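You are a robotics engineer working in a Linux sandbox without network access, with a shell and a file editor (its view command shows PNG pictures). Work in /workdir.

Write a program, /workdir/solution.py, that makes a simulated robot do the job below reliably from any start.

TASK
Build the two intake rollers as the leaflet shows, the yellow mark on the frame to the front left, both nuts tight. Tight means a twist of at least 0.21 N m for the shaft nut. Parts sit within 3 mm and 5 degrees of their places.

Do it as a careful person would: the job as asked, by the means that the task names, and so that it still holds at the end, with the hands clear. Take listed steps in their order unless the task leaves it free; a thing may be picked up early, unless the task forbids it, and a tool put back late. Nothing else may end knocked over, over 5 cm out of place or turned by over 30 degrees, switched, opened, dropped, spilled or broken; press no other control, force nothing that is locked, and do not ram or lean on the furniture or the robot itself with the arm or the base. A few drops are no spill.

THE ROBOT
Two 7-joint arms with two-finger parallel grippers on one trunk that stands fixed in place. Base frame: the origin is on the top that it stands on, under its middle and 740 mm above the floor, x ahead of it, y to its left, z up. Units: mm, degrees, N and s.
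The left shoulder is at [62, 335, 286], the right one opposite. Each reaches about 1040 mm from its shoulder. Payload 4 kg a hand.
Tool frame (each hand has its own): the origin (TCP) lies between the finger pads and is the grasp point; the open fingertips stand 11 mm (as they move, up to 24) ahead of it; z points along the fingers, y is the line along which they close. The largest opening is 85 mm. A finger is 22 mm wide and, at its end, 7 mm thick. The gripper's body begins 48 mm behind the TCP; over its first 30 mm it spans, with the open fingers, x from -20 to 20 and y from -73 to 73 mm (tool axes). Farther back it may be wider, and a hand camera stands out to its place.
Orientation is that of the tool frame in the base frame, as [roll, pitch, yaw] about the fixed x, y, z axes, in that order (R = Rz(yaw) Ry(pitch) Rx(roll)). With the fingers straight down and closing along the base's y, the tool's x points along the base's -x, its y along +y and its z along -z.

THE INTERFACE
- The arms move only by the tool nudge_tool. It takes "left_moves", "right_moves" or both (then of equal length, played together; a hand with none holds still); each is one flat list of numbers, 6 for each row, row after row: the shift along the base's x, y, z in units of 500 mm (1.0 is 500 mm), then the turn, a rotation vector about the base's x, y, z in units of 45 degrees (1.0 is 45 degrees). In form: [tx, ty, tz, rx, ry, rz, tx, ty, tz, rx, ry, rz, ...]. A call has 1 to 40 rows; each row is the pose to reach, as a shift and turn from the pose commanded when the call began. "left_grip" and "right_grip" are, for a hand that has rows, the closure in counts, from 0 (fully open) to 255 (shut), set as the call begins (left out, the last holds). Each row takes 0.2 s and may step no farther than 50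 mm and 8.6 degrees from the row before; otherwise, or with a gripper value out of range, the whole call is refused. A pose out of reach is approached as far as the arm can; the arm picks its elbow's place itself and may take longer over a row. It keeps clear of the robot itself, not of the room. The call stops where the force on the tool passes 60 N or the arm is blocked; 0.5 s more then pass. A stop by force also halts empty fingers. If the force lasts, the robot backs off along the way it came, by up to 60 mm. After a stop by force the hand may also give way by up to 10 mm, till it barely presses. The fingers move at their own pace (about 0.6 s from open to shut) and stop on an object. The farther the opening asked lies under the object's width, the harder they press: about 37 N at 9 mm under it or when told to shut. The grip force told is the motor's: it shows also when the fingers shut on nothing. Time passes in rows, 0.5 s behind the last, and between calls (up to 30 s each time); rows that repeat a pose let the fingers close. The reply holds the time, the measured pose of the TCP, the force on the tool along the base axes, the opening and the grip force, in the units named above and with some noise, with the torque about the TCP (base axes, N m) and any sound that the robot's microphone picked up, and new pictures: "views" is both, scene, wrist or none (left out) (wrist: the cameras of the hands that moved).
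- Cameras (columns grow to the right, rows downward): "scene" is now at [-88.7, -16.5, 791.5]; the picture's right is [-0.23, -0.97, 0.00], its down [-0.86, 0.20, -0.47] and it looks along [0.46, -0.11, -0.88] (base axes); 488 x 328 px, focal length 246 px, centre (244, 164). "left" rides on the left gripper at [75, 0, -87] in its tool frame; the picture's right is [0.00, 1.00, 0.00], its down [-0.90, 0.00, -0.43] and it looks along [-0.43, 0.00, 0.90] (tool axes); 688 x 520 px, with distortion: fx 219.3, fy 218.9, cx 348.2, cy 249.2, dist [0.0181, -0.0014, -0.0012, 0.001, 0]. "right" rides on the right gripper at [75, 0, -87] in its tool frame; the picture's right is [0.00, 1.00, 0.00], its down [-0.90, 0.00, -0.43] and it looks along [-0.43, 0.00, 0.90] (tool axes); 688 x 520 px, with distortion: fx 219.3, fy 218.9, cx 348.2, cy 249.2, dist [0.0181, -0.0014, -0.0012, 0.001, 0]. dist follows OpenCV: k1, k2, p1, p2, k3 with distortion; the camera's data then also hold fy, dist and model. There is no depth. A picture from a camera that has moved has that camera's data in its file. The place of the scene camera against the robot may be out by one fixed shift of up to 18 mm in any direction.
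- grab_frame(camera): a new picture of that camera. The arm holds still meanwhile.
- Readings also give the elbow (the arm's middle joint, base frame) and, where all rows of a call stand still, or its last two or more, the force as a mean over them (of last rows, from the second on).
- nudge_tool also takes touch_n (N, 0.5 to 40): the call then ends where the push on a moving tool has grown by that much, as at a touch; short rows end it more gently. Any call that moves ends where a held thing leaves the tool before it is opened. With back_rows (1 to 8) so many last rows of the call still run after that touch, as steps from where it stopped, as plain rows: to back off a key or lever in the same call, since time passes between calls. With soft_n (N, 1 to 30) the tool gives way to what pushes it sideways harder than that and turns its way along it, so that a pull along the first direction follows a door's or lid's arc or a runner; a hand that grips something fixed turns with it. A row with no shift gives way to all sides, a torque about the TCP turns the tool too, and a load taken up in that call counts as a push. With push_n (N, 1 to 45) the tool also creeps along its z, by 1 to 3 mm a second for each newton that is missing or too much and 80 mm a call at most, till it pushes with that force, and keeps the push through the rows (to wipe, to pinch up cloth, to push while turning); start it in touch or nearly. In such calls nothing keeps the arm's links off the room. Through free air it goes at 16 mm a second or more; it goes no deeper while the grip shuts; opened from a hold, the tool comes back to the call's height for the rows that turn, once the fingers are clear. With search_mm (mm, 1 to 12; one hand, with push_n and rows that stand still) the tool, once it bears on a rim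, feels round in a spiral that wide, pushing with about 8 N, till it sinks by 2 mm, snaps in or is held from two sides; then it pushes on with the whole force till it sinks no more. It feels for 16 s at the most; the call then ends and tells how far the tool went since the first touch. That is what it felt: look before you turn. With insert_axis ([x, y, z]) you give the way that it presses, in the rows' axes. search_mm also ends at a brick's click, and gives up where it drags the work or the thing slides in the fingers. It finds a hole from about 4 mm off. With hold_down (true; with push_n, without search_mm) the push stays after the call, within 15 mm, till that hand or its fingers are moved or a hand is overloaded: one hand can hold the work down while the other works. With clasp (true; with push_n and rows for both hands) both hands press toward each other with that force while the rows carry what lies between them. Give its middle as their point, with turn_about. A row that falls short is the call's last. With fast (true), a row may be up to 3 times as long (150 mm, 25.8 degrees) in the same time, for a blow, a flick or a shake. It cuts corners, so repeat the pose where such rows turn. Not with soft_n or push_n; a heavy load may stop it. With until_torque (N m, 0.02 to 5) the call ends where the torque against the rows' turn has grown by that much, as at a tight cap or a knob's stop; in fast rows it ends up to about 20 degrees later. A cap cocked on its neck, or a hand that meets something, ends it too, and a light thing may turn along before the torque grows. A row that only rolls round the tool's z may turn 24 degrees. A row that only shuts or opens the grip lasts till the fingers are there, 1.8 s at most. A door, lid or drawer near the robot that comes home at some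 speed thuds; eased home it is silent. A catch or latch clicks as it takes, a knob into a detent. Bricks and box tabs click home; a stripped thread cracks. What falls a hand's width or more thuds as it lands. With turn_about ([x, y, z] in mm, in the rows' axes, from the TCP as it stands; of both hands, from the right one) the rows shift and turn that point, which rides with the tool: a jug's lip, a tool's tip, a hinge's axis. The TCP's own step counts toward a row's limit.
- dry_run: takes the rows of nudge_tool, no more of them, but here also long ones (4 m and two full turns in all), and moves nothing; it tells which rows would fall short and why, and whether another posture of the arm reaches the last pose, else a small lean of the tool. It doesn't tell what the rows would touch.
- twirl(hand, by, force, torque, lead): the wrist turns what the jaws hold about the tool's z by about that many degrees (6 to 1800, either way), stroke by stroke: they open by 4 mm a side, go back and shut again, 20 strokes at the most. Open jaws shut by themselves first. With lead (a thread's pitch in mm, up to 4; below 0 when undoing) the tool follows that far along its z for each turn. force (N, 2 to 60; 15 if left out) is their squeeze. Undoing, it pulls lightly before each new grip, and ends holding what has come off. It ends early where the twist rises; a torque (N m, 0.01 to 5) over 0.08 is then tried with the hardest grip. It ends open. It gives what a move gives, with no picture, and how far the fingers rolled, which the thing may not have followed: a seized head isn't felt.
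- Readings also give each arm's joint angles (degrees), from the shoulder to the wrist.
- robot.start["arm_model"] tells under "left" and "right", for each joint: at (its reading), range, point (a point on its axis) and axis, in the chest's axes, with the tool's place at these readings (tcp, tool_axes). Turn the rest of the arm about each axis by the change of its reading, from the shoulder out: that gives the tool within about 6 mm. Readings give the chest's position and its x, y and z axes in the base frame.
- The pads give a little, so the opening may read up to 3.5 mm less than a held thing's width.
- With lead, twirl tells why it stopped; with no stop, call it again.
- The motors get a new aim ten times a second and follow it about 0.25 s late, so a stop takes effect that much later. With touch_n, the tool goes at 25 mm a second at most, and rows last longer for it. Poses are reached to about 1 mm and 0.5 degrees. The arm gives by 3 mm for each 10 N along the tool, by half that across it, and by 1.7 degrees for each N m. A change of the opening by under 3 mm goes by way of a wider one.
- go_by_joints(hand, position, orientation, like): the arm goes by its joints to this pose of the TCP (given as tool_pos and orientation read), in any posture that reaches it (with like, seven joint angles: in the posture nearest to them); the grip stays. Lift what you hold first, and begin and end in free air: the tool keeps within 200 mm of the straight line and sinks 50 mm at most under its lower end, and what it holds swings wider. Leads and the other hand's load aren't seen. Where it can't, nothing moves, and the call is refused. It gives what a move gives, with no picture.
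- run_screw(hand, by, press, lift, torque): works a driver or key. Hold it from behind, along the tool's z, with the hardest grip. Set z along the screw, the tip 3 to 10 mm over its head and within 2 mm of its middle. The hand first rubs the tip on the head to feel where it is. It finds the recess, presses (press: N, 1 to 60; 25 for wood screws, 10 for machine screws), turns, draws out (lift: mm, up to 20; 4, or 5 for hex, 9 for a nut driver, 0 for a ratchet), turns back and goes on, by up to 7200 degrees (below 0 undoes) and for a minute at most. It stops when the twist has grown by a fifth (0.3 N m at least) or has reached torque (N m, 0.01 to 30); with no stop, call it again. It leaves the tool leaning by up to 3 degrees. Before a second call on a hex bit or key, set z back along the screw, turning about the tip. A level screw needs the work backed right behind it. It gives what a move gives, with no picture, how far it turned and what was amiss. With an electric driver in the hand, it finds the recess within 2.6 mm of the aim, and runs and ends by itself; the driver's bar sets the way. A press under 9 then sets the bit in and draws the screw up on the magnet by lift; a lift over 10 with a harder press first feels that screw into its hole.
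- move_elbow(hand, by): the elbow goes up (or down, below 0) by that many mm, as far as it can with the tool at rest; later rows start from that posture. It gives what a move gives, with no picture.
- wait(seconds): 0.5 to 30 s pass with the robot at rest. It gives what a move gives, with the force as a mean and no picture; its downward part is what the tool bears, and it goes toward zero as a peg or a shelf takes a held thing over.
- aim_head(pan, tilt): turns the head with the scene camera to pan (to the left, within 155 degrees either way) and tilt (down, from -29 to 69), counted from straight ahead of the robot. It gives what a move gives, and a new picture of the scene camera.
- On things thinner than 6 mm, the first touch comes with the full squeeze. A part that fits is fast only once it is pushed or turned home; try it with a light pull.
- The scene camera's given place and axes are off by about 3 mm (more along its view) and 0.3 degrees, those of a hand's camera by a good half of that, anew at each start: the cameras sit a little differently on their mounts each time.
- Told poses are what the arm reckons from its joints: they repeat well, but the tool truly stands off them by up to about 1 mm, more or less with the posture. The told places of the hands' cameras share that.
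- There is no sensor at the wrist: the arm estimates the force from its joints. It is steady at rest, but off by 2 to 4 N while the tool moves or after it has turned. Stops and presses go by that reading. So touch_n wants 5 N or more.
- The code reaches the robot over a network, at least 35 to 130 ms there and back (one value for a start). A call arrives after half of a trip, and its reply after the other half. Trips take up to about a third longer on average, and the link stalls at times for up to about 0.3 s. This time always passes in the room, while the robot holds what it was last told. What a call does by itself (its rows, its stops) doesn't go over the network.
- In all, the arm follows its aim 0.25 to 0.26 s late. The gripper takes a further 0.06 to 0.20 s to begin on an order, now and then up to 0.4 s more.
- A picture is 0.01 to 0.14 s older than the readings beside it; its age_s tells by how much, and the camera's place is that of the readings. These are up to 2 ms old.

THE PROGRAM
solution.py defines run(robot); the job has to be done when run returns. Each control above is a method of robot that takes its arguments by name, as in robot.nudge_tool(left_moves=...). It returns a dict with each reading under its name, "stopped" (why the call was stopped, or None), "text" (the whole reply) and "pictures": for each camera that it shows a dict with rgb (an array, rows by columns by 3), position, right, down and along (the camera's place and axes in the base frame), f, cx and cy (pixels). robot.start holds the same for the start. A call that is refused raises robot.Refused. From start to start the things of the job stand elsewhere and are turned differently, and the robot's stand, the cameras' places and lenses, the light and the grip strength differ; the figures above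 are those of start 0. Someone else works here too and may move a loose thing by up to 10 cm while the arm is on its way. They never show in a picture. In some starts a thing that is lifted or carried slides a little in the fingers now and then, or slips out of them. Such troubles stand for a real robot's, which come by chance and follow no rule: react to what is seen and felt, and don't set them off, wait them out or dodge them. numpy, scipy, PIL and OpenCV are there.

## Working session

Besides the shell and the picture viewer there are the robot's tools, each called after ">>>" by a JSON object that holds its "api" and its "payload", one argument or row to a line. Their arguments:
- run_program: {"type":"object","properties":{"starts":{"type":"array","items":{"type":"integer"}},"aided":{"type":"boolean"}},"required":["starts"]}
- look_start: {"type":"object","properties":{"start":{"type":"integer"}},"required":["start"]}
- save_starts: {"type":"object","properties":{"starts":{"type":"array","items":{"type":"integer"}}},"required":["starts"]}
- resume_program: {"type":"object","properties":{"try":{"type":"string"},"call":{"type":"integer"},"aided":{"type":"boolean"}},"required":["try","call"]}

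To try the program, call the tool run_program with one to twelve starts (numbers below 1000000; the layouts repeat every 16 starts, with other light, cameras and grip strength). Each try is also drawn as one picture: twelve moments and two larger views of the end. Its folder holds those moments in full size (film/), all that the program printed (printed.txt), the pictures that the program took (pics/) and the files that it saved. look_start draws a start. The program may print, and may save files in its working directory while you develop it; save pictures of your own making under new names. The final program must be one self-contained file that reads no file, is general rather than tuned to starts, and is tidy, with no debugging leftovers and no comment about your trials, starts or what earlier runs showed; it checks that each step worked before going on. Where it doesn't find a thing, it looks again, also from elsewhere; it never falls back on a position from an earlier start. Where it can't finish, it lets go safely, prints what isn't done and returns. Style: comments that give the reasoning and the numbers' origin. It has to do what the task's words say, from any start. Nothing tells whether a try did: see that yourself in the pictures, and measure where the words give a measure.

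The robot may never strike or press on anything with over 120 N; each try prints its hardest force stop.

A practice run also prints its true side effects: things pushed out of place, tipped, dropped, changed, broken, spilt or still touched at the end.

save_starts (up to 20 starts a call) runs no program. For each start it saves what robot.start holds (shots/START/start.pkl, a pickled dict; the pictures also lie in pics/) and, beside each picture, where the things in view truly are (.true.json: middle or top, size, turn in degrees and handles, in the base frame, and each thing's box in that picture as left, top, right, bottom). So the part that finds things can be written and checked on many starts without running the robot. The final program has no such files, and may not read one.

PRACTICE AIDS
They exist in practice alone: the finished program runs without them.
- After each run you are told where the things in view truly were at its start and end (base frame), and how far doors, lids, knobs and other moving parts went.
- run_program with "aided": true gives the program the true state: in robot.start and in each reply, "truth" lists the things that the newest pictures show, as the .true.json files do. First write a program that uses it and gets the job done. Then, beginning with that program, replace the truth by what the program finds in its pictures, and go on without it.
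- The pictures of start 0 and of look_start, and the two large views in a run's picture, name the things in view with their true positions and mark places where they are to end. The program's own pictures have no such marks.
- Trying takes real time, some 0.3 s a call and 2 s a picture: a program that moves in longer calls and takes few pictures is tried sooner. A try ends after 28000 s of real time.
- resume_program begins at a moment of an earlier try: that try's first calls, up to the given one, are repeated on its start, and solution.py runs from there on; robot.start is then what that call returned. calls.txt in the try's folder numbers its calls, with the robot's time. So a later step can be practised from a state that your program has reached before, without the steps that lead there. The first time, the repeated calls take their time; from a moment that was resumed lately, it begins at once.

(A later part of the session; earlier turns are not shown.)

```bash
cd /workdir && cat src/f_arm.py src/g_plan.py
```

```text
# ---------------------------------------------------------------------------------------------------------------------
# The arms
# ---------------------------------------------------------------------------------------------------------------------

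# From the robot's arm model, without its sideways offsets of about 12 mm: good to a few degrees in each joint.
SHOULDER, UPPER_ARM, FOREARM, HAND = np.array([60.0, 330.0, 285.9]), 420.8, 314.3, 309.5
JOINT_LOW = np.array([-175, -126, -175, 12, -175, -117, -175.0])        # the elbow is kept from stretching out
JOINT_HIGH = np.array([175, 126, 175, 145, 175, 117, 175.0])
JOINT_SPEED = 23.0                          # degrees a second of go_by_joints
BASE_RADIUS, POLE, POLE_RADIUS = 47.0, (-55.0, 0.0), 45.0
CAMERA = np.array([75.0, 0.0, -87.0])       # in tool axes
PAD_HALF, WIDE_OPEN = 11.0, 85.0
OPENINGS, COUNTS = (0, 11.2, 21.5, 41.2, 52.3, 65.2, 72.5, 85), (255, 220, 190, 130, 100, 60, 40, 0)


def lean(azimuth, angle):
    """Tool axes for fingers that point down, tipped by angle toward the azimuth, with the camera on that side."""
    return rot_z(azimuth) @ rot_y(-angle) @ np.diag([1.0, -1.0, -1.0])


def finger_tip(opening):
    """How far the fingertips stand ahead of the TCP: they swing on links of 57.15 mm, from 11 (open) to 24 (shut)."""
    return 24.8 - 57.15 + np.sqrt(57.15 ** 2 - (opening / 2 - 5.4) ** 2)


def hand_balls(opening):
    """The hand as balls in tool axes: x, y, z, radius, and how many mm of room count as one for that ball."""
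    y, z = opening / 2, finger_tip(opening)
    finger = [(x, y + out, z, 0, 1) for x in (-PAD_HALF, PAD_HALF) for out in (0, 7.5)]
    finger += [(x, y + 3.8, z - back, 3.8, 1) for x in (-7.2, 0, 7.2) for back in (3.8, 10, 17, 26)]
    finger += [(x, y + out, z - back, r, 1) for x in (-4, 4) for out, back, r in ((9, 16, 7), (10, 27, 9))]
    finger += [(0, y + 15, z - 38, 14, 2), (0, y + 20, z - 50, 17, 2), (0, max(y + 15, 42), -55, 22, 3),
               (0, 46, -82, 25, 3), (0, 18, -66, 24, 3)]
    body = [(0, 0, -112, 44, 4), (84, 0, -107, 32, 2), (55, 0, -130, 28, 4)]
    body += [(0, 0, back, 48, 5) for back in (-155, -205, -255)] + [(0, 0, -HAND, 62, 5)]
    return np.vstack([finger, np.multiply(finger, (1, -1, 1, 1, 1)), body])


def forward(side, joints):
    """Elbows, wrists and tool poses for rows of joint angles; side is 1 for the left arm, -1 for the right."""
    q = np.atleast_2d(joints) * (-side, 1, side, 1, side, 1, side)
    upper = Rotation.from_euler('ZY', q[:, :2], degrees=True)
    fore = upper * Rotation.from_euler('ZY', q[:, 2:4], degrees=True)
    hand = fore * Rotation.from_euler('ZYZ', q[:, 4:] + (0, 0, 180), degrees=True)
    elbows = SHOULDER * (1, side, 1) + upper.apply(UP * UPPER_ARM)
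    wrists = elbows + fore.apply(UP * FOREARM)
    tools = np.tile(np.eye(4), (len(q), 1, 1))
    tools[:, :3, :3], tools[:, :3, 3] = hand.as_matrix(), wrists + hand.apply(UP * HAND)
    return elbows, wrists, tools


def backward(side, tools, swivel, flip):
    """Joint angles for tool poses, with the third joint at swivel and the sixth of the sign flip. A pose out of reach
    comes out with the elbow straight, which is past JOINT_LOW."""
    reach = tools[:, :3, 3] - HAND * tools[:, :3, 2] - SHOULDER * (1, side, 1)
    bend = np.arccos(np.clip(((reach ** 2).sum(1) - UPPER_ARM ** 2 - FOREARM ** 2) / (2 * UPPER_ARM * FOREARM), -1, 1))
    wrist = np.c_[FOREARM * np.sin(bend), 0 * bend, UPPER_ARM + FOREARM * np.cos(bend)] @ rot_z(side * swivel).T
    out = (reach[:, :2] ** 2).sum(1) - wrist[:, 1] ** 2
    level = np.sqrt(np.maximum(out, 0))
    q = np.degrees(np.c_[np.arctan2(reach[:, 1], reach[:, 0]) - np.arctan2(wrist[:, 1], level),
                         np.arctan2(level, reach[:, 2]) - np.arctan2(wrist[:, 0], wrist[:, 2]),
                         np.full(len(bend), np.radians(side * swivel)), bend * (out > 0)])
    fore = Rotation.from_euler('ZY', q[:, :2], degrees=True) * Rotation.from_euler('ZY', q[:, 2:], degrees=True)
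    m = fore.inv().as_matrix() @ tools[:, :3, :3]
    hand = np.c_[np.arctan2(flip * m[:, 1, 2], flip * m[:, 0, 2]), flip * np.arccos(np.clip(m[:, 2, 2], -1, 1)),
                 np.arctan2(-flip * m[:, 2, 1], flip * m[:, 2, 0])]
    return wrap(np.c_[q, np.degrees(hand)]) * (-side, 1, side, 1, side, 1, side)


def placed(balls, tools):
    """Balls given in tool axes at each of some tool poses: poses x balls x 5."""
    out = np.tile(balls, (len(tools), 1, 1))
    out[..., :3] = balls[:, :3] @ tools[:, :3, :3].transpose(0, 2, 1) + tools[:, None, :3, 3]
    return out


def link_balls(start, end, radius):
    points = start[:, None] + (end - start)[:, None] * np.linspace(0, 1, 8)[:, None]
    return np.concatenate([points, np.broadcast_to((radius, 5), points.shape[:2] + (2,))], -1)


def arm_balls(side, joints, hand):
    """Upper arm (8 balls), forearm (8) and hand for rows of joint angles."""
    elbows, wrists, tools = forward(side, joints)
    return np.concatenate([link_balls(0 * elbows + SHOULDER * (1, side, 1), elbows, 62), link_balls(elbows, wrists, 60),
                           placed(hand, tools)], 1)


def between(start, end, count):
    """Poses on the straight way from one to another, without the first."""
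    spin = turn_vector(end[:3, :3] @ start[:3, :3].T)
    step = np.r_[end[:3, 3] - start[:3, 3], spin]
    return np.array([nudged(start, step * (i + 1) / count) for i in range(count)])


class Slipped(Trouble):
    """The part is no longer in the fingers."""


class Link:
    """The robot and its newest readings."""

    def __init__(self, robot):
        self.robot, self.readings = robot, dict(robot.start)

    def call(self, control, **arguments):
        try:
            reply = getattr(self.robot, control)(**arguments)
        except self.robot.Refused as refusal:
            raise Trouble(f'{control} was refused: {refusal}') from None
        self.readings.update(reply)
        return reply


def as_rows(steps):
    """Steps of shift (mm) and turn (degrees) in the units of nudge_tool."""
    return [float(value) for value in (np.atleast_2d(steps) / (500, 500, 500, 45, 45, 45)).ravel()]


class Arm:
    """One arm. Moves are reckoned from the measured pose, so the lag that friction leaves is made up as it goes."""

    def __init__(self, link, name):
        self.link, self.name, self.side = link, name, 1 if name == 'left' else -1
        self.offset, self.gain = np.zeros(3), np.ones(3)        # of its camera
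        self.load = None                                        # the held part, its pose in tool axes

    def read(self, what):
        return np.array(self.link.readings[f'{self.name}_{what}'], float)

    @property
    def tool(self):
        return pose(self.read('tool_pos'), Rotation.from_euler('xyz', self.read('orientation'), degrees=True).as_matrix())

    @property
    def joints(self):
        return self.read('joint angles')

    @property
    def opening(self):
        return float(self.read('opening'))

    def balls(self, opening=None):
        """The hand with its load."""
        balls = hand_balls(self.opening if opening is None else opening)
        if self.load is None:
            return balls
        rims = SHAPES[self.load.kind].corners(self.load.pose)[::2]
        return np.vstack([balls, np.c_[rims, np.zeros(len(rims)), np.ones(len(rims))]])

    def checked(self, reply):
        if self.load is not None and self.opening < self.load.width - 4:
            self.load = None
            raise Slipped('the part left the fingers')
        if 'out of reach' in reply['text']:
            raise Trouble('the arm fell short of a pose')
        return reply

    def play(self, steps, opening=None, **options):
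        """Run rows. A stop that no option asked for is trouble."""
        expected = bool(options.keys() & {'touch_n', 'push_n', 'until_torque'})
        if opening is not None:
            options[f'{self.name}_grip'] = int(round(np.interp(opening, OPENINGS, COUNTS)))
        reply = self.checked(self.link.call('nudge_tool', **{f'{self.name}_moves': as_rows(steps)}, **options))
        if reply['stopped'] and not expected:
            raise Trouble(f'the arm was stopped: {reply["stopped"]}')
        return reply

    def steps_to(self, target, pace=40.0, count=1):
        step = np.r_[target[:3, 3] - self.tool[:3, 3], turn_vector(target[:3, :3] @ self.tool[:3, :3].T)]
        count = int(np.ceil(max(count, min(38, np.linalg.norm(step[:3]) / pace), np.linalg.norm(step[3:]) / 7)))
        return step * np.arange(1, count + 1)[:, None] / count

    def move(self, target, pace=40.0, **options):
        """Go straight to a pose at pace mm a row; the last row is repeated so that the hand comes to rest."""
        steps = self.steps_to(target, pace)
        return self.play(np.vstack([steps, steps[-1]]), **options)

    def shift(self, by, pace=40.0, **options):
        return self.move(shifted(self.tool, by), pace, **options)

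    def grip(self, opening):
        self.play(np.zeros((2, 6)), opening)

    def swing(self, joints):
        """Go to a posture by the joints."""
        tool = forward(self.side, joints)[2][0]
        angles = Rotation.from_matrix(tool[:3, :3]).as_euler('xyz', degrees=True)
        reply = self.checked(self.link.call('go_by_joints', hand=self.name, position=tool[:3, 3].tolist(),
                                            orientation=angles.tolist(), like=joints.tolist()))
        if reply['stopped']:
            raise Trouble(f'the arm was stopped: {reply["stopped"]}')

    def follow(self, way):
        for stop in way:
            if stop.shape == (4, 4):
                self.move(stop)
            else:
                self.swing(stop)

    def picture(self):
        return self.link.call('grab_frame', camera=self.name)['pictures'][self.name]


# ---------------------------------------------------------------------------------------------------------------------
# Choosing a hand, a posture and a way there
# ---------------------------------------------------------------------------------------------------------------------

TRAVEL_Z = 228.0        # TCP height at which fingers and load pass 25 mm or more over the shafts
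HOVER = 60.0            # over a grasp: the fingers clear all loose parts, and the camera sees 0.8 mm a pixel


class Visit:
    """Something to do at a pose (work), reached straight from above by way of hover and top.

    cost weighs it against others, in seconds of travel. The fingers go from opening to shut there; spin is the roll
    about the tool's z that has to be left afterwards.
    """

    def __init__(self, work, opening, shut, cost=0.0, part=None, hover=HOVER, top=TRAVEL_Z, spin=0.0):
        self.work, self.opening, self.shut, self.cost, self.part, self.spin = work, opening, shut, cost, part, spin
        self.hover = shifted(work, UP * hover)
        self.top = shifted(work, UP * max(hover, top - work[2, 3]))
        self.column = np.array([self.top, (self.top + self.hover) / 2, self.hover, shifted(work, UP * hover / 2),
                                shifted(work, UP * hover / 7), work])


class Plan:
    """A visit with the arm that makes it, its joints down the column, and where the other arm is parked meanwhile.
    The way there holds tool poses to go to straight, and postures to go to by the joints."""

    def __init__(self, arm, visit, joints, way, parked):
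        self.arm, self.visit, self.joints, self.way, self.parked = arm, visit, joints, way, parked


class Planner:
    """Keeps the arms clear of the table's things and of each other. One arm works while the other is parked."""

    def __init__(self, bench, arms):
        self.bench, self.arms = bench, arms
        self.shunned = []       # (arm, posture) of visits that went wrong

    def other(self, arm):
        return self.arms[arm is self.arms[0]]

    def room(self, balls, but=None):
        """Least room of some balls (the last but one axis) to the ground, and to everything that stands on it."""
        flat = balls.reshape(-1, 5)
        points = flat[:, :3]
        ground = np.minimum(points[:, 2], box_distance(apply(inverse(self.bench.board), points), BOARD_HALF, BOARD_TOP))
        things = [self.bench.leaflet_distance(points), post_distance(points, POLE_RADIUS, 900, POLE)]
        things += [post_distance(points, BASE_RADIUS, SHOULDER[2], SHOULDER[:2] * (1, side)) - 4 for side in (1, -1)]
        things = np.min(things, 0)
        low = points[:, 2] - flat[:, 3] < TIP_Z + 30
        things[low] = np.minimum(things[low], self.bench.fixture_distance(points[low]))
        low = points[:, 2] - flat[:, 3] < 80
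        for part in self.bench.parts:
            if part is not but:
                things[low] = np.minimum(things[low], part.distance(points[low]))
        return [((room - flat[:, 3]) / flat[:, 4]).reshape(balls.shape[:-1]).min(-1) for room in (ground, things)]

    def hand_costs(self, visits):
        """What the nearness of things adds to each visit. Poses are known to about 1 mm."""
        costs = np.zeros(len(visits))
        for key in {(visit.opening, visit.shut, visit.part) for visit in visits}:
            group = [i for i, visit in enumerate(visits) if (visit.opening, visit.shut, visit.part) == key]
            columns = np.array([visits[i].column for i in group])
            balls = [placed(hand_balls(key[0]), columns.reshape(-1, 4, 4)).reshape(len(group), -1, 5)]
            balls += [placed(hand_balls(opening), columns[:, -1]) for opening in (key[1], (key[0] + key[1]) / 2)]
            ground, things = self.room(np.concatenate(balls, 1), key[2])
            costs[group] = 60 * np.maximum(1.8 - ground, 0) + 20 * ramp(things, 6, 1) + 60 * np.maximum(1 - things, 0)
        return costs

    def is_free(self, arm, postures, hand, other_posture, need):
        """Whether the whole arm has that much room in each posture, the other arm and itself included."""
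        balls = arm_balls(arm.side, postures, hand)
        if min(room.min() for room in self.room(balls[:, 3:])) < need:
            return False
        others = arm_balls(-arm.side, other_posture, self.other(arm).balls())
        for mine, theirs, gap in ((balls, others[:, others[0, :, 3] > 12], 12), (balls[:, 16:], balls[:, :8], 6)):
            apart = np.linalg.norm(mine[:, :, None, :3] - theirs[:, None, :, :3], axis=-1)
            if (apart - mine[:, :, None, 3] - theirs[:, None, :, 3]).min() < gap:
                return False
        return True

    def route(self, arm, start, goal, other_posture):
        """Postures that lead from start to goal, straight or over the top; None if all ways are barred."""
        def raised(joints, by):
            return np.clip(joints - np.array([0, by, 0, 0, 0, 0, 0]), JOINT_LOW + 5, JOINT_HIGH - 5)

        def straightened(joints):
            return np.r_[joints[0], min(joints[1], 15), joints[2], min(joints[3], 85), joints[4], joints[5] / 2, joints[6]]

        ways = [[]] + [[raised((start + goal) / 2, by)] for by in (12, 25)] + [[straightened((start + goal) / 2)]]
        ways += [[raised(start, by), raised(goal, by)] for by in (15, 30)] + [[straightened(start), straightened(goal)]]
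        for way in ways:
            stops = [start] + way + [goal]
            lines = [np.linspace(a, b, int(np.abs(b - a).max() / 3) + 4) for a, b in zip(stops, stops[1:])]
            path = np.vstack(lines)
            # The ends were checked as visits. In between, the simple arm model is off by some 10 mm.
            away = np.minimum(np.abs(path - start).max(1), np.abs(path - goal).max(1))
            padded = arm.balls() + (0, 0, 0, 14, 0)
            if all(not rows.any() or self.is_free(arm, path[rows], hand, other_posture, 1)
                   for rows, hand in ((away > 15, padded), ((away > 4) & (away <= 15), arm.balls()))):
                return [leg for line in lines for leg in self.legs(arm, line)]
        return None

    def legs(self, arm, line):
        """Split a line of postures till go_by_joints takes each piece as it is: it leaves a way on which the tool
        strays 200 mm from the straight line or sinks 50 mm under its ends."""
        places = forward(arm.side, line)[2][:, :3, 3]
        stray = np.linalg.norm(places - np.linspace(places[0], places[-1], len(line)), axis=1).max()
        if len(line) < 3 or (stray < 160 and places[:, 2].min() > min(places[0, 2], places[-1, 2]) - 30):
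            return [line[-1]]
        return self.legs(arm, line[:len(line) // 2 + 1]) + self.legs(arm, line[len(line) // 2:])

    @staticmethod
    def parking(arm, azimuth):
        """Folded high over its own side of the table, with the wrist left much as it is."""
        wrist = np.clip(arm.joints[4:], (-160, -55, -160), (160, 55, 160))
        return np.r_[-azimuth, 15, 0, 85, wrist[0], np.copysign(max(abs(wrist[1]), 30), wrist[1]), wrist[2]]

    def postures(self, arm, visits):
        """For each way to bend the arm: the joint angles down each visit's column, and what they cost."""
        columns = np.array([visit.column for visit in visits])
        spins = np.array([visit.spin for visit in visits]) * arm.side
        for swivel, flip in product((0, -35, 35, -70, 70), (1, -1)):
            joints = backward(arm.side, columns.reshape(-1, 4, 4), swivel, flip).reshape(len(visits), -1, 7)
            margin = np.minimum(joints - JOINT_LOW, JOINT_HIGH - joints).min((1, 2))
            margin = np.minimum(margin, JOINT_HIGH[6] - np.abs(joints[:, -1, 6] + spins))
            bent = np.abs(joints[..., 5]).min(1)        # a straight wrist is singular
            sweep = np.ptp(joints, axis=1).max(1)
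            costs = 15 * ramp(margin, 25, 7) + 12 * ramp(bent, 35, 14) + sweep / 20 + abs(swivel) / 12
            for which, posture in self.shunned:
                costs += 25 * (which is arm) * ramp(np.abs(joints[:, -1] - posture).max(1), 50, 15)
            yield joints, np.where((margin > 7) & (bent > 14) & (sweep < 80), costs, np.inf)

    def is_near(self, arm, targets, opening=None, parked=None, need=1.0):
        """Whether the tool can go straight from pose to pose with the arm bent the way it is."""
        now = arm.joints
        tools = np.vstack([between(a, b, 4 + int(np.linalg.norm((b - a)[:3, 3]) / 10))
                           for a, b in zip([arm.tool] + targets, targets)])
        path = backward(arm.side, tools, now[2], np.sign(now[5]))
        return (np.abs(path - now).max() < 70 and (np.minimum(path - JOINT_LOW, JOINT_HIGH - path) > 5).all()
                and np.abs(path[:, 5]).min() > 10
                and self.is_free(arm, path, arm.balls(opening), self.other(arm).joints if parked is None else parked, need))

    def risen(self, arm):
        """The way straight up toward the travel height as far as there is room, and the posture at its end."""
        for share in (1.0, 0.6, 0.3):
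            top = shifted(arm.tool, UP * share * (TRAVEL_Z - arm.tool[2, 3]))
            if top[2, 3] > arm.tool[2, 3] + 5 and self.is_near(arm, [top], need=-2):
                here, there = backward(arm.side, np.array([arm.tool, top]), arm.joints[2], np.sign(arm.joints[5]))
                return [top], arm.joints + wrap(there - here)
        return [], arm.joints

    def choose(self, arms, visits, onward=None):
        """The cheapest plan for one of the visits. onward gives, for an arm, (postures, costs) of where it goes next."""
        costs = self.hand_costs(visits) + [visit.cost for visit in visits]
        visits, costs = [visit for visit, cost in zip(visits, costs) if cost < 250], costs[costs < 250]
        options = []
        for arm in arms if visits else []:
            for joints, strain in self.postures(arm, visits):
                far = np.abs(joints[:, 2] - arm.joints).max(1)
                total = costs + strain + far / JOINT_SPEED + 8 * ramp(far, 20, 35)
                if onward:      # a long carry counts double: a part that slips on the way may be lost
                    ends, extra = onward[arm]
                    total += (np.abs(joints[:, :1] - ends).max(2) * 2 / JOINT_SPEED + extra).min(1, initial=np.inf)
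                options += [(total[i], arm, visits[i], joints[i]) for i in np.flatnonzero(np.isfinite(total))]
        risen = {arm: self.risen(arm) for arm in arms}
        for _, arm, visit, joints in sorted(options, key=lambda option: option[0])[:400]:
            for parked in (self.parking(self.other(arm), 50), self.parking(self.other(arm), 130)):
                if self.is_free(arm, joints, hand_balls(visit.opening)[-7:], parked, 0):
                    way = self.way_to(arm, visit, joints, parked, *risen[arm])
                    if way is not None:
                        return Plan(arm, visit, joints, way, parked)
        raise Trouble('no hand finds a clear way to it')

    def way_to(self, arm, visit, joints, parked, rise, start):
        """Nothing if the hand is over the visit already; else up and across, straight if the posture changes little."""
        if np.linalg.norm((visit.hover - arm.tool)[:3, 3]) < 40 and np.abs(joints[2] - arm.joints).max() < 45:
            if self.is_near(arm, [visit.hover], visit.opening, parked):
                return []
        change = np.abs(joints[0] - start)
        if change.max() < 45 and change[2] < 20 and self.is_near(arm, rise + [visit.top], None, parked, 3):
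            return rise + [visit.top]
        legs = self.route(arm, start, joints[0], parked)
        return legs and rise + legs

    def ends(self, arm, visits):
        """(postures, costs) of the ways in which an arm could make one of the visits."""
        costs = self.hand_costs(visits)
        ways = [(joints[:, 0], strain + costs) for joints, strain in self.postures(arm, visits)]
        joints, costs = (np.concatenate(column) for column in zip(*ways))
        return joints[costs < 100], costs[costs < 100]

    def park(self, arm, posture):
        if np.abs(arm.joints - posture)[[1, 3]].max() < 8 and np.linalg.norm(
                arm.tool[:3, 3] - forward(arm.side, posture)[2][0, :3, 3]) < 70:
            return
        rise, start = self.risen(arm)
        legs = self.route(arm, start, posture, self.other(arm).joints)
        if legs is None:
            raise Trouble(f'the {arm.name} arm finds no way to its rest')
        arm.follow(rise + legs)

    def travel(self, plan):
        self.park(self.other(plan.arm), plan.parked)
        log('travel', plan.arm.name, plan.visit.work[:3, 3], 'cost', plan.visit.cost, self.hand_costs([plan.visit]), [w.ndim for w in plan.way], plan.joints[0].round(), plan.joints[-1].round())  # DEV
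        plan.arm.follow(plan.way)


# ---------------------------------------------------------------------------------------------------------------------
# Grips
# ---------------------------------------------------------------------------------------------------------------------

BORE_LEAN = 38.0        # the lean at which the camera stands plumb over the lowest corner of the finger pads
AZIMUTHS = np.arange(0, 360, 12.0)


def face_up(where):
    return where if where[2, 2] >= 0 else where @ pose(rotation=rot_y(180))


def width_of(kind):
    return 2 * RADIUS.get(kind, PLATE_HALF[0])


def tool_at(point, azimuth, angle, opening):
    """The tool whose fingertips have their lowest corner (their middle, if plumb) at a point."""
    axes = lean(azimuth, angle)
    return pose(point - axes @ (-PAD_HALF * np.sign(angle), 0, finger_tip(opening)), axes)


def grips(part):
    """All the visits by which a part could be taken. Those that don't leave it ready for its shaft cost more."""
    kind, base = part.kind, face_up(part.pose)
    bottom, width = -HEIGHT[kind] / 2, width_of(kind)
    doubt = 40 * ramp(part.score, 0.7, 0.4)
    visits = []

    def add(tool, cost, across=width):
        visits.append(Visit(tool, across + 14, across, cost + doubt, part))
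        visits.append(Visit(tool, across + 8, across, cost + doubt + 14, part, top=0))      # for tight corners

    if kind == 'plate':
        for azimuth, (lift, cost) in product((90, -90), ((-4, 0), (2, 8))):
            add(base @ tool_at((0, 0, bottom + lift), azimuth, 0, width), cost)
    elif tilt_of(base) < 70:
        # lift is from the part's lower face to the fingers; higher grips clear pegs and the board's edge but hold less.
        lifts = {'short': ((2.5, 0), (5, 15)), 'long': ((8, 0), (14.5, 8)), 'nut': ((3.5, 0), (6, 15))}
        for azimuth, (lift, cost) in product(AZIMUTHS - yaw_of(base), lifts.get(kind, ((3, 0), (10.5, 15)))):
            point = UP * (bottom + lift)
            for angle, extra in ((0, 0),) if kind == 'nut' else ((BORE_LEAN, 0), (15, 60), (0, 60)):
                add(base @ tool_at(point, azimuth, angle, width), cost + extra)
    if kind != 'plate' and tilt_of(base) > 30:
        # Taken with the camera low and then leant the other way, a part on its side comes up onto its face. Where there
        # is no room for that, any grip will do to bring it out into the open, even one by its faces.
        heading = np.degrees(np.arctan2(base[1, 2], base[0, 2]))
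        for quarter, angle in product((0, 180, 90, 270) if tilt_of(base) > 70 else (0, 180), (-22, -10, 0, 20, 40)):
            across, ahead = HEIGHT[kind] if quarter % 180 else width, rot_z(heading + quarter)[:, 0]
            for aside, under in product((0, -5, 5), (8.5, 5.5)):
                tool = tool_at(part.place - under * UP + ahead * (aside - 7 * np.sign(angle)), heading + quarter, angle, across)
                tilt = min(release_tilts(inverse(tool) @ part.pose).values())
                add(tool, (55 + tilt / 2 if tilt < falls_upright(kind) else 110) + abs(aside) + 2 * (8.5 - under), across)
    return visits


def release_tilts(held):
    """For each lean at which the hand can work at the board, how far a held part's bore is then from plumb."""
    return {angle: tilt_of(face_up(pose(rotation=lean(0, angle)) @ held)) for angle in range(-10, 63, 6)}


def falls_upright(kind):
    """A ring let go at a tilt falls onto its face while its middle is over that; 20 degrees are kept in hand."""
    return np.degrees(np.arctan2(width_of(kind), HEIGHT[kind])) - 20
```

```bash
cd /workdir && cat src/h_build.py; cat dev/mock.py dev/mk.sh dev/lib.py dev/log.sh dev/t5.py dev/data.py
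```

```text
# ---------------------------------------------------------------------------------------------------------------------
# The job
# ---------------------------------------------------------------------------------------------------------------------

TOUCH = 8.0             # N; the arm's force reading is off by up to 4 while it moves
SURVEY_Z = 320.0
SURVEY = [((350, 430), (400, -130)), ((570, 400), (630, -130)), ((630, 130), (570, -400)), ((400, 130), (350, -430))]


class Builder:
    def __init__(self, robot):
        self.link = Link(robot)
        self.arms = (Arm(self.link, 'left'), Arm(self.link, 'right'))
        self.bench = self.planner = None
        self.last_seen = {}         # kind: where one went missing

    # Looking ---------------------------------------------------------------------------------------------------------

    def move_both(self, targets):
        count = max(len(arm.steps_to(target)) for arm, target in zip(self.arms, targets))
        steps = {arm.name: arm.steps_to(target, count=count) for arm, target in zip(self.arms, targets)}
        self.link.call('nudge_tool', **{f'{name}_moves': as_rows([*rows, rows[-1]]) for name, rows in steps.items()})

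    def survey(self):
        """Both cameras look down from four places each, well over anything on the table, and the model is set up."""
        self.move_both([shifted(arm.tool, UP * max(0, SURVEY_Z + 50 - arm.tool[2, 3])) for arm in self.arms])
        for arm, place in zip(self.arms, SURVEY[0]):
            arm.swing(backward(arm.side, pose((*place, SURVEY_Z + 50), lean(0, 10))[None], 0, 1)[0])
        shots = {arm: [] for arm in self.arms}
        for places in SURVEY:
            self.move_both([pose((*place, SURVEY_Z), lean(0, 10)) for place in places])
            for arm in self.arms:
                shots[arm].append((arm.picture(), [each.joints for each in self.arms]))
        views = []
        for arm in self.arms:
            arm.offset = mount_offset([picture for picture, _ in shots[arm]], arm.tool)
            views += [View(picture, arm.offset, WIDE_OPEN) for picture, _ in shots[arm]]
        board = find_board(views)
        owners = [(arm, postures) for arm in self.arms for _, postures in shots[arm]]
        for view, (arm, _) in zip(views, owners):
            arm.gain = balance(view, board, arm.gain)
        self.bench = Bench(board, find_frame(views, board), find_leaflet(views, board))
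        self.planner = Planner(self.bench, self.arms)
        for view, (arm, postures) in zip(views, owners):
            self.cover(view, arm, postures)
        self.bench.parts = find_parts(views, self.bench)

    def cover(self, view, owner, postures):
        """Mark in a picture all that hides the table: the fixed things and the arms."""
        self.bench.cover(view)
        ball = unit(lattice(*[(-1, -0.4, 0.4, 1)] * 3))
        for arm, joints in zip(self.arms, postures):
            view.cover(post_points(BASE_RADIUS + 4, 0, SHOULDER[2], SHOULDER[:2] * (1, arm.side)))
            balls = arm_balls(arm.side, joints, arm.balls())[0]
            for *middle, radius, _ in balls[:16] if arm is owner else balls:
                view.cover(middle + ball * (radius + 5))

    def look(self, arm):
        """A new picture. If the hand holds a part, its pose in the fingers is measured anew."""
        view = View(arm.picture(), arm.offset, arm.opening)
        arm.gain = balance(view, self.bench.board, arm.gain)
        if arm.load is not None:
            where, arm.load.score = locate_held(view, arm.tool, arm.load)
            log('held', arm.load.kind, apply(inverse(arm.tool), where[:3, 3]), 'moved', where[:3, 3] - apply(arm.tool, arm.load.place), turn_vector(where[:3, :3] @ (arm.tool @ arm.load.pose)[:3, :3].T), arm.load.score)  # DEV
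            arm.load.pose = inverse(arm.tool) @ where
            view.cover(SHAPES[arm.load.kind].corners(where @ np.diag([1.1, 1.1, 1, 1])))
        self.cover(view, arm, [each.joints for each in self.arms])
        return view

    def refresh(self, views, place, reach):
        """Bring the loose parts around a place up to date. Those that the views don't show are kept."""
        def local(point):
            return apply(inverse(self.bench.board), point)[:2]

        def in_sight(part):
            rim = SHAPES[part.kind].corners(part.pose)
            return max(view.sees(rim).mean() for view in views) > 0.9

        # Each posture of an arm has its own error of about 1 mm, so the board's edge is taken from these views too.
        edge = rectangle(BOARD_HALF, BOARD_TOP, 6)
        edge = edge[np.linalg.norm(edge[:, :2] - local(place), axis=1) < 200]
        board, share = fit_outline(views, self.bench.board, unhidden(edge), SLIDE, (3, 2), WOOD_EDGE)
        log('board', (board - self.bench.board)[:2, 3], share)  # DEV
        if share > 0.4:
            self.bench.board = board
        kept = [part for part in self.bench.parts
                if np.abs(local(part.place) - local(place)).max() > reach - 6 or not in_sight(part)]
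        found = find_parts(views, self.bench, local(place), (reach, reach), kept)
        self.bench.parts = kept + found
        log('found', [(p.kind, p.place, tilt_of(p.pose), yaw_of(p.pose) % 60, p.dbg) for p in found])  # DEV
        return found

    def inspect(self, plan):
        """Look at a part from two sides at close range, ending over it. Returns it as now seen, or None if it has gone."""
        arm, visit = plan.arm, plan.visit
        back = -unit((visit.work[:3, 0] + visit.work[:3, 2]) * (1, 1, 0))
        asides = [shifted(visit.hover, rot_z(angle) @ back * far + UP * high)
                  for far, high in ((80, 0), (80, 50), (50, 20)) for angle in (0, 40, -40, 75, -75)]
        arm.move(next((aside for aside in asides if self.planner.is_near(arm, [aside, visit.hover], visit.opening)), arm.tool),
                 opening=visit.opening)
        views = [self.look(arm)]
        arm.move(visit.hover)
        views.append(self.look(arm))
        for part in self.refresh(views, visit.part.place, 75):
            if part.kind == visit.part.kind and np.linalg.norm(part.place - visit.part.place) < 15:
                return part
        self.bench.parts = [part for part in self.bench.parts if part is not visit.part]
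        self.refresh(views, visit.part.place, 150)
        self.last_seen[visit.part.kind] = visit.part.place
        return None

    def search(self, kind):
        """Look over the table, starting where a part of this kind went missing, till one shows."""
        places = list(apply(self.bench.board, lattice((100, -120, -400), np.linspace(-460, 460, 5), [0])))
        if kind in self.last_seen:
            lost = self.last_seen.pop(kind) * (1, 1, 0)
            places = [lost] + sorted(places, key=lambda place: np.linalg.norm(place - lost))
        for place in places:
            tools = [pose(place + UP * high - lean(azimuth, 15) @ CAMERA - rot_z(azimuth)[:, 0] * 50, lean(azimuth, 15))
                     for azimuth in AZIMUTHS[::2] for high in (320, 420)]
            try:
                plan = self.planner.choose(self.arms, [Visit(tool, WIDE_OPEN, WIDE_OPEN, tool[2, 3] / 10, hover=0) for tool in tools])
            except Trouble:
                continue
            self.planner.travel(plan)
            plan.arm.move(plan.visit.work, opening=WIDE_OPEN)
            if any(part.kind == kind and part.score > 0.6 for part in self.refresh([self.look(plan.arm)], place, 220)):
                return

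    # Taking and setting down -----------------------------------------------------------------------------------------

    def pick(self, kind, onward):
        """Take the part of a kind that is easiest to get, once a close look has confirmed it. Returns the arm."""
        seen = None
        for _ in range(6):
            if not any(part.kind == kind for part in self.bench.parts):
                self.search(kind)
            parts = [seen] if seen else [part for part in self.bench.parts if part.kind == kind]
            if not parts:
                raise Trouble('no such part is to be seen on the table')
            plan = self.planner.choose(self.arms, [visit for part in parts for visit in grips(part)], onward)
            self.planner.travel(plan)
            if seen and not plan.way:
                self.take(plan)
                return plan.arm
            seen = self.inspect(plan)
        raise Trouble('the part is never where it was seen')

    def take(self, plan):
        arm, visit, part = plan.arm, plan.visit, plan.visit.part
        self.last_seen[part.kind] = part.place
        arm.move(shifted(visit.work, UP * 40), opening=visit.opening)
        arm.move(visit.work, pace=5, touch_n=TOUCH)
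        if arm.tool[2, 3] - visit.work[2, 3] > 2.5:
            raise Trouble('a finger met something on the way down')
        arm.grip(visit.shut - 10)
        if not -3.5 < arm.opening - visit.shut < 1.5:
            raise Trouble('the fingers did not close on the part')
        held = inverse(arm.tool) @ part.pose
        held[1, 3] = 0      # the fingers centre it, and square it to their pads
        aim = np.sign(held[1, 2]) * np.eye(3)[1] if abs(held[1, 2]) > 0.7 else unit(held[:3, 2] * (1, 0, 1))
        arm.load = Part(part.kind, nudged(held, np.r_[0, 0, 0, np.degrees(np.cross(held[:3, 2], aim))]))
        arm.load.width = arm.opening
        self.bench.parts.remove(part)
        arm.move(visit.top, pace=25)
        self.look(arm)

    def release(self, arm):
        """Open a little, and draw the hand straight up."""
        width, arm.load = arm.opening, None
        arm.grip(width + 11)
        arm.shift(UP * 30, pace=15)

    def set_down(self, arm):
        """Put the held part on a free spot of the board, on its face if the grip allows, to take it again there."""
        load, bench = arm.load, self.bench
        tilts = release_tilts(load.pose)
        upright = min(tilts.values()) < falls_upright(load.kind) + 8
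        goal = min(tilts.values()) if upright else max(tilts.values())
        angles = [angle for angle, tilt in tilts.items() if abs(tilt - goal) < 3]
        spots = apply(bench.board, lattice(np.arange(-90, 91, 20), np.arange(-310, 311, 20), [BOARD_TOP + 6]))
        room = self.planner.room(np.c_[spots, np.zeros(len(spots)), np.ones(len(spots))][:, None])[1]
        room = np.minimum(room, np.hypot(*(spots - bench.frame[:3, 3])[:, :2].T) - 120)
        visits = []
        for _ in range(4):
            spot, free = spots[room.argmax()], room.max()
            room[np.linalg.norm(spots - spot, axis=1) < 70] = -np.inf
            for azimuth, angle in product(AZIMUTHS[::2], angles):
                tool = pose(spot - lean(azimuth, angle) @ load.place, lean(azimuth, angle))
                balls = placed(arm.balls(), tool[None])[0]
                tool = shifted(tool, UP * (BOARD_TOP + 2 - (balls[:, 2] - balls[:, 3]).min()))
                clash = self.planner.room(placed(arm.balls(), tool[None]))[1][0]
                visits.append(Visit(tool, load.width + 11, load.width, 30 * ramp(free, 60, 30) + 100 * ramp(clash, 3, 0)))
        plan = self.planner.choose([arm], visits)
        self.planner.travel(plan)
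        arm.move(plan.visit.hover)
        arm.move(shifted(plan.visit.work, -UP), pace=5, touch_n=TOUCH)
        where = arm.tool @ load.pose
        self.release(arm)
        if upright:
            where = nudged(where, np.r_[0, 0, 0, unit(np.cross(face_up(where)[:3, 2], UP)) * tilt_of(face_up(where))])
        bench.parts.append(Part(load.kind, resting(bench, load.kind, where[:3, 3], where[:3, :3])))

    def fetch(self, kind, shaft):
        """Get a part into the fingers the way it goes onto its shaft. Returns the arm."""
        usual = inverse(tool_at(-UP * HEIGHT[kind] / 4, 90, 0 if kind in ('plate', 'nut') else BORE_LEAN, width_of(kind)))
        onward = {arm: self.planner.ends(arm, self.shaft_visits(kind, usual, shaft, True)) for arm in self.arms}
        for _ in range(4):
            arm = self.pick(kind, onward)
            if self.sits_well(arm.load):
                return arm
            self.set_down(arm)
        raise Trouble('the part never sat well in the fingers')

    @staticmethod
    def sits_well(load):
        """Rings have to show the camera their bore; the nut has to turn with the wrist; all have to be well on the pads."""
        held = face_up(pose(rotation=lean(0, 20)) @ load.pose)
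        bore = lean(0, 20).T @ held[:3, 2]
        if load.score < 0.3:
            return False
        if load.kind == 'plate':
            return angle_between(bore, -UP) < 12 and abs(load.place[0]) < 12
        if load.kind == 'nut':
            return angle_between(bore, -UP) < 6 and abs(load.place[0]) < 4
        return angle_between(bore, unit(CAMERA - load.place)) < 6 and angle_between(bore, lean(0, BORE_LEAN)[2]) < 8

    # Building --------------------------------------------------------------------------------------------------------

    def aimed(self, held, place, yaw):
        """The tool pose that brings a held part's middle to a place, level, at a yaw against the frame."""
        level = pose(rotation=lean(0, 20))
        return pose(place, self.bench.frame[:3, :3] @ rot_z(yaw)) @ inverse(inverse(level) @ face_up(level @ held))

    def seat(self, kind, shaft):
        """Where the middle of the next part belongs."""
        z = self.bench.stack_top(shaft) + HEIGHT[kind] / 2
        return self.bench.frame[:3, 3] + UP * z if kind == 'plate' else self.bench.shaft_place(shaft, z)

    def shaft_visits(self, kind, held, shaft, any_yaw=False):
        visits = []
        for yaw in (0, 180) if kind == 'plate' else range(0, 360, 60) if kind in WHEELS and not any_yaw else AZIMUTHS:
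            tool = self.aimed(held, self.seat(kind, shaft), yaw)
            # The camera's housing, 4 mm ahead of its lens, must stay off the stud: the lowest ring slides the rest.
            short = max(0.0, TIP_Z + 14 - apply(tool, CAMERA)[2])
            visits.append(Visit(shifted(tool, UP * short), width_of(kind) + 11, width_of(kind),
                                hover=TIP_Z + 6 - self.bench.stack_top(shaft) - short))
            visits[-1].yaw = yaw
        return visits

    def follow_frame(self, view):
        """The frame is loose, and each posture of the arm has its own error, so its place is taken from each picture."""
        outline = unhidden(FRAME_OUTLINE)
        shifts = lattice(np.arange(-8, 8.1, 1), np.arange(-8, 8.1, 1), [0])
        frame = self.bench.frame
        frame = shifted(frame, shifts[edge_match(view, frame, outline(view, frame), shifts).argmax()])
        frame, share = fit_outline([view], frame, outline, FLAT, (3, 2, 1.5))
        log('frame', (frame - self.bench.frame)[:2, 3], yaw_of(frame) - yaw_of(self.bench.frame), share, len(outline(view, frame)))  # DEV
        if share > 0.3:
            self.bench.frame = frame

    def thread_ring(self, arm, shaft):
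        load, bench = arm.load, self.bench
        plan = self.planner.choose([arm], self.shaft_visits(load.kind, load.pose, shaft))
        self.planner.travel(plan)
        half = HEIGHT[load.kind] / 2

        def bottom():
            return apply(arm.tool, load.place)[2] - half

        arm.move(plan.visit.hover, pace=15)
        view = self.look(arm)
        self.follow_frame(view)
        tip = locate_tip(view, bench.shaft_place(shaft, TIP_Z))
        log('tip', None if tip is None else tip - bench.shaft_place(shaft, TIP_Z))  # DEV
        if tip is None:
            tip = bench.shaft_place(shaft, TIP_Z)

        def over(z):
            return self.aimed(load.pose, (*tip[:2], z + half), plan.visit.yaw)

        seat = bench.stack_top(shaft)
        lowest = max(seat, apply(plan.visit.work, load.place)[2] - half)
        if arm.move(over(HEX_TOP + 6), pace=5, touch_n=TOUCH)['stopped']:
            raise Trouble('the ring met the stud')
        log('above', apply(arm.tool, load.place) - tip)  # DEV
        entered = max(HEX_TOP - CHAMFER - 7, seat + 2)
        arm.move(over(entered), pace=3, touch_n=6)
        log('entry', apply(arm.tool, load.place) - tip, bottom(), arm.read('wrist_force'))  # DEV
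        for radius in (1.0, 1.8, 2.5):
            if bottom() < HEX_TOP - CHAMFER - 4:
                break
            steps = np.zeros((20, 6))
            steps[:-1, :2] = polar(radius * np.minimum(1, np.arange(1, 20) / 12), np.arange(19) * 50)
            arm.play(steps, push_n=5, insert_axis=[0, 0, -1])
            log('spiral', radius, apply(arm.tool, load.place) - tip, bottom(), arm.read('wrist_force'))  # DEV
        else:
            raise Trouble('the ring does not go onto the hexagon')
        arm.shift(UP * (lowest - (2 if lowest < seat + 1 else 0) - bottom()), pace=5, touch_n=TOUCH + 2)
        log('seat', apply(arm.tool, load.place) - tip, bottom() - seat, lowest - seat, arm.read('wrist_force'))  # DEV
        if bottom() > lowest + 3:
            raise Trouble('the ring binds on the shaft')
        self.release(arm)
        bench.stacks[shaft].append(load.kind)
        arm.shift(UP * (TRAVEL_Z - arm.tool[2, 3]))

    def build(self):
        self.survey()
        for kinds in STEPS:
            for shaft, kind in enumerate(kinds):
                self.thread_ring(self.fetch(kind, shaft), shaft)


def run(robot):
    Builder(robot).build()
from lib import *
B=pickle.load(open('/workdir/dev/B.pkl','rb'))
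class Mock:
    class Refused(Exception): pass
    def __init__(s):
        s.q={h:backward(sd,pose((*p,320),lean(0,10))[None],0,1)[0] for h,sd,p in zip(('left','right'),(1,-1),SURVEY[-1])}
        s.op={'left':85,'right':85}; s.clock=0; s.start=s.reply(); s.floor={'left':0,'right':0}; s.n=0
    def reply(s):
        r=dict(stopped=None,text='',clock=s.clock)
        for h,sd in (('left',1),('right',-1)):
            T=forward(sd,s.q[h])[2][0]; r[h+'_tool_pos']=T[:3,3]; r[h+'_orientation']=Rotation.from_matrix(T[:3,:3]).as_euler('xyz',degrees=True); r[h+'_joint angles']=s.q[h]; r[h+'_opening']=s.op[h]; r[h+'_wrist_force']=[0,0,0]
        return r
    def go_by_joints(s,hand,position,orientation,like):
        s.clock+=1.4+np.abs(like-s.q[hand]).max()/23; s.q[hand]=np.array(like); s.n+=1; return s.reply()
    def nudge_tool(s,**k):
        for h,sd in (('left',1),('right',-1)):
            if h+'_moves' in k:
                rows=np.reshape(k[h+'_moves'],(-1,6))*(500,500,500,45,45,45); assert len(rows)<=40
                T=nudged(forward(sd,s.q[h])[2][0],rows[-1]); s.q[h]=backward(sd,T[None],s.q[h][2],np.sign(s.q[h][5]))[0]; s.clock+=.2*len(rows)+.6
                if (s.q[h]<JOINT_LOW).any() or (s.q[h]>JOINT_HIGH).any(): print('LIMIT',s.q[h])
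                if h+'_grip' in k: s.op[h]=max(s.floor[h],np.interp(-k[h+'_grip'],-np.array(COUNTS),OPENINGS))
        return s.reply()
class MB(Builder):
    def look(s,arm): return None
    def follow_frame(s,v): pass
    def inspect(s,plan):
        plan.arm.move(plan.visit.hover,opening=plan.visit.opening); return plan.visit.part
    def take(s,plan):
        s.link.robot.floor[plan.arm.name]=plan.visit.shut-.5; v=plan.visit
        c=s.planner.hand_costs([v])[0]
        if c>10 or v.cost>0 or VERB: print('   take',v.part.kind,v.part.place.round(),round(tilt_of(v.part.pose)),plan.arm.name,'cost',v.cost,round(c),plan.joints[-1].round())
        Builder.take(s,plan)
import lib
lib.locate_tip=lambda v,p:p
KN={'short spacer':'short','long spacer':'long','green intake wheel':'green','side plate':'plate','orange intake wheel':'orange','shaft nut':'nut'}
def make(i):
    m=Mock(); b=MB(m); b.bench=Bench(*B[i][:3]); b.planner=Planner(b.bench,b.arms)
    for k,p in B[i][3]:
        t=min(data.truth(i),key=lambda t:np.linalg.norm(t['centre']-p[:3,3]))
        if np.linalg.norm(t['centre']-p[:3,3])<15 and k!='plate':
            tl=abs(wrap(t['tilt'],180)); R=np.eye(3)
            if tl>80: R=rot_z(t['yaw'])@rot_y(90)
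            elif tl>3:
                l=apply(inverse(b.bench.board),t['centre'])[:2]; j=np.argmax(np.abs(l)-BOARD_HALF); n=b.bench.board[:3,j]*np.sign(l[j]); R=turn(np.cross(UP,n)*tl)
            if tl>80 and VERB: print('lying',t,p[:3,2])
            p=pose(t['centre'],R@rot_z(t['yaw']))
        elif k!='plate': p=resting(b.bench,k,p[:3,3],np.eye(3))
        b.bench.parts.append(Part(k,p))
    b.survey=lambda:None
    return m,b
VERB=len(sys.argv)>2
if __name__=='__main__':
  for i in eval(sys.argv[1]):
    m,b=make(i); t=time.time(); print('start',i)
    try: b.build()
    except Trouble as e:
        print("   TROUBLE",e,[len(x) for x in b.bench.stacks],[(p.place.round(),round(tilt_of(p.pose))) for p in b.bench.parts if p.kind==sum(STEPS,())[sum(map(len,b.bench.stacks))]])
        if VERB: raise
    print('   clock %.0f swings %d cpu %.0f'%(m.clock,m.n,time.time()-t))
#!/bin/bash
cd /workdir/dev; export OMP_NUM_THREADS=1 OPENBLAS_NUM_THREADS=1
python3 mock.py "range(0,8)" > /tmp/m0 2>&1 & python3 mock.py "range(8,16)" > /tmp/m1 2>&1; wait; cat /tmp/m0 /tmp/m1 | sed 's/\. / /g; s/\.\]/]/g; s/  */ /g'
import sys,glob,os,json,time,pickle
sys.path.insert(0,'/workdir/dev')
for f in sorted(glob.glob('/workdir/src/*.py')): exec(compile(open(f).read(),f,'exec'))
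import data, cam
def log(*a): pass
np.set_printoptions(precision=2,suppress=True,linewidth=200)
def sviews(i):
    out=[]
    for p in data.survey(i):
        if p['name'][:3]=='001': continue
        v=View(p,opening=None if 'scene' in p['name'] else 85); v.name=p['name']; out.append(v)
    return out
def crop(v,centre,half,sc,outl=(),raw=False):
    c=np.round(centre).astype(int)
    M=np.array([[sc,0,sc*(half-c[0])],[0,sc,sc*(half-c[1])]],float)
    im=cv2.warpAffine(np.clip(v.rgb*(1 if raw else v.gain),0,255).astype(np.uint8),M,(int(2*half*sc),)*2,flags=cv2.INTER_CUBIC)
    for px,col in outl:
        for p in px: cv2.circle(im,tuple(np.round((p*sc+M[:,2])*4).astype(int)),3,col,-1,cv2.LINE_AA,2)
    return im
def sheet(ims,cols,path='/workdir/dev/a.png'):
    ims=list(ims); ims+=[ims[0]*0]*(-len(ims)%cols)
    cv2.imwrite(path,np.vstack([np.hstack(ims[k:k+cols]) for k in range(0,len(ims),cols)])[:,:,::-1])
def label(im,t,y=11):
    cv2.putText(im,t,(2,y),0,0.38,(0,0,0),2); cv2.putText(im,t,(2,y),0,0.38,(255,255,0),1); return im
#!/bin/bash
sed -e 's/ (left hand)//; s/ (right hand)//; s/: the force on the tool changed by as much.*tool got/ TOUCH/; s/ dt [0-9.]*//; s/, /,/g; s/  */ /g; s/ \[\]$//' runs/$1*/printed.txt
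from lib import *
W=pickle.load(open('W.pkl','rb'))
KN={'short spacer':'short','long spacer':'long','green intake wheel':'green','side plate':'plate','orange intake wheel':'orange','shaft nut':'nut'}
def cviews(i):
    out=[]
    for h in ('left','right'):
        ps=[p for p in data.survey(i) if h in p['name'] and p['name'][:3]!='001']
        s=pickle.load(open(f'/workdir/shots/{i}/start.pkl','rb'))
        T=pose(s[h+'_tool_pos'],Rotation.from_euler('xyz',s[h+'_orientation'],degrees=True).as_matrix())
        off=mount_offset(ps[1:]+[s['pictures'][h]],T)
        for p in ps: v=View(p,off,85); v.name=p['name']; out.append(v)
    return out
if __name__=='__main__':
  ims=[]; B={}
  for i in eval(sys.argv[1]):
    vs=cviews(i); b=find_board(vs)
    for v in vs: balance(v,b,np.ones(3))
    bench=Bench(b,find_frame(vs,b),W[i][2])
    for v in vs:
        bench.cover(v)
        for y in (-330,330): v.cover(post_points(52,0,400,(60,y)))
    t=time.time(); DBG.clear(); ps=find_parts(vs,bench); t=time.time()-t; used=set(); B[i]=(b,bench.frame,bench.leaflet,[(p.kind,p.pose) for p in ps])
    print(i,'%.1fs'%t,'min score %.2f'%min(p.score for p in ps),'next',[(p.kind,float(round(p.score,2))) for p in DBG if p.score>.12],end=' '); E=[]
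    def show(p,place,txt):
        for v in nearest_views(vs,place,2):
            ims.append(label(crop(v,v.project(place),20,4,[(v.project(apply(p.pose,SHAPES[p.kind].outline(v,p.pose)[::2,:3])),(255,0,0))] if p else []),txt))
    for tr in data.truth(i):
        k=KN[tr['name']]; c=np.array(tr['centre']); p=min([p for p in ps if p.kind==k],key=lambda p:np.linalg.norm(p.place-c),default=None)
        e=np.linalg.norm(p.place-c) if p else 99
        if e>15: print('\n   MISS',k,c,tr['tilt'],end=''); show(None,c,f'{i} miss {k}'); continue
        used.add(id(p)); E.append(e)
        if e>5 or abs(abs(wrap(tilt_of(p.pose),180))-abs(wrap(tr['tilt'],180)))>8: print('\n   OFF',k,c,p.place-c,tr['tilt'],round(tilt_of(p.pose)),np.round(p.dbg,2),end=''); show(p,c,f'{i} {k} {tr["tilt"]}')
    print(' med err %.1f'%np.median(E))
    for p in ps:
        if id(p) not in used and p.kind!='nut': print('   FALSE',p.kind,p.place,np.round(p.dbg,2)); show(p,p.place,f'{i} false {p.kind}')
  if ims: sheet(ims[:64],8)
  if len(B)==16: pickle.dump(B,open('B.pkl','wb'))
import sys,glob,json,os; sys.path.insert(0,'/workdir/dev')
from cam import *
def truth(i):
    th={}
    for c in ['scene','left','right']:
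        for t in json.load(open(f'/workdir/shots/{i%16}/pics/000_{c}.true.json'))['things']: th[(t['name'],tuple(t['centre']))]=t
    return list(th.values())
def board(i):
    t=[t for t in truth(i) if t['name']=='side plate'][0]; a=np.radians(t['yaw']-180)
    u=np.array([np.cos(a),np.sin(a),0]); v=np.array([-u[1],u[0],0]); c=np.array(t['centre'])+20*u+355*v; c[2]=0
    return c,u,v
def survey(i):
    d=glob.glob(f'/workdir/runs/01[01]_start{i}')[0]
    return [dict(load(f[:-4]),name=os.path.basename(f)[:-4]) for f in sorted(glob.glob(d+'/pics/*.png'))]
```

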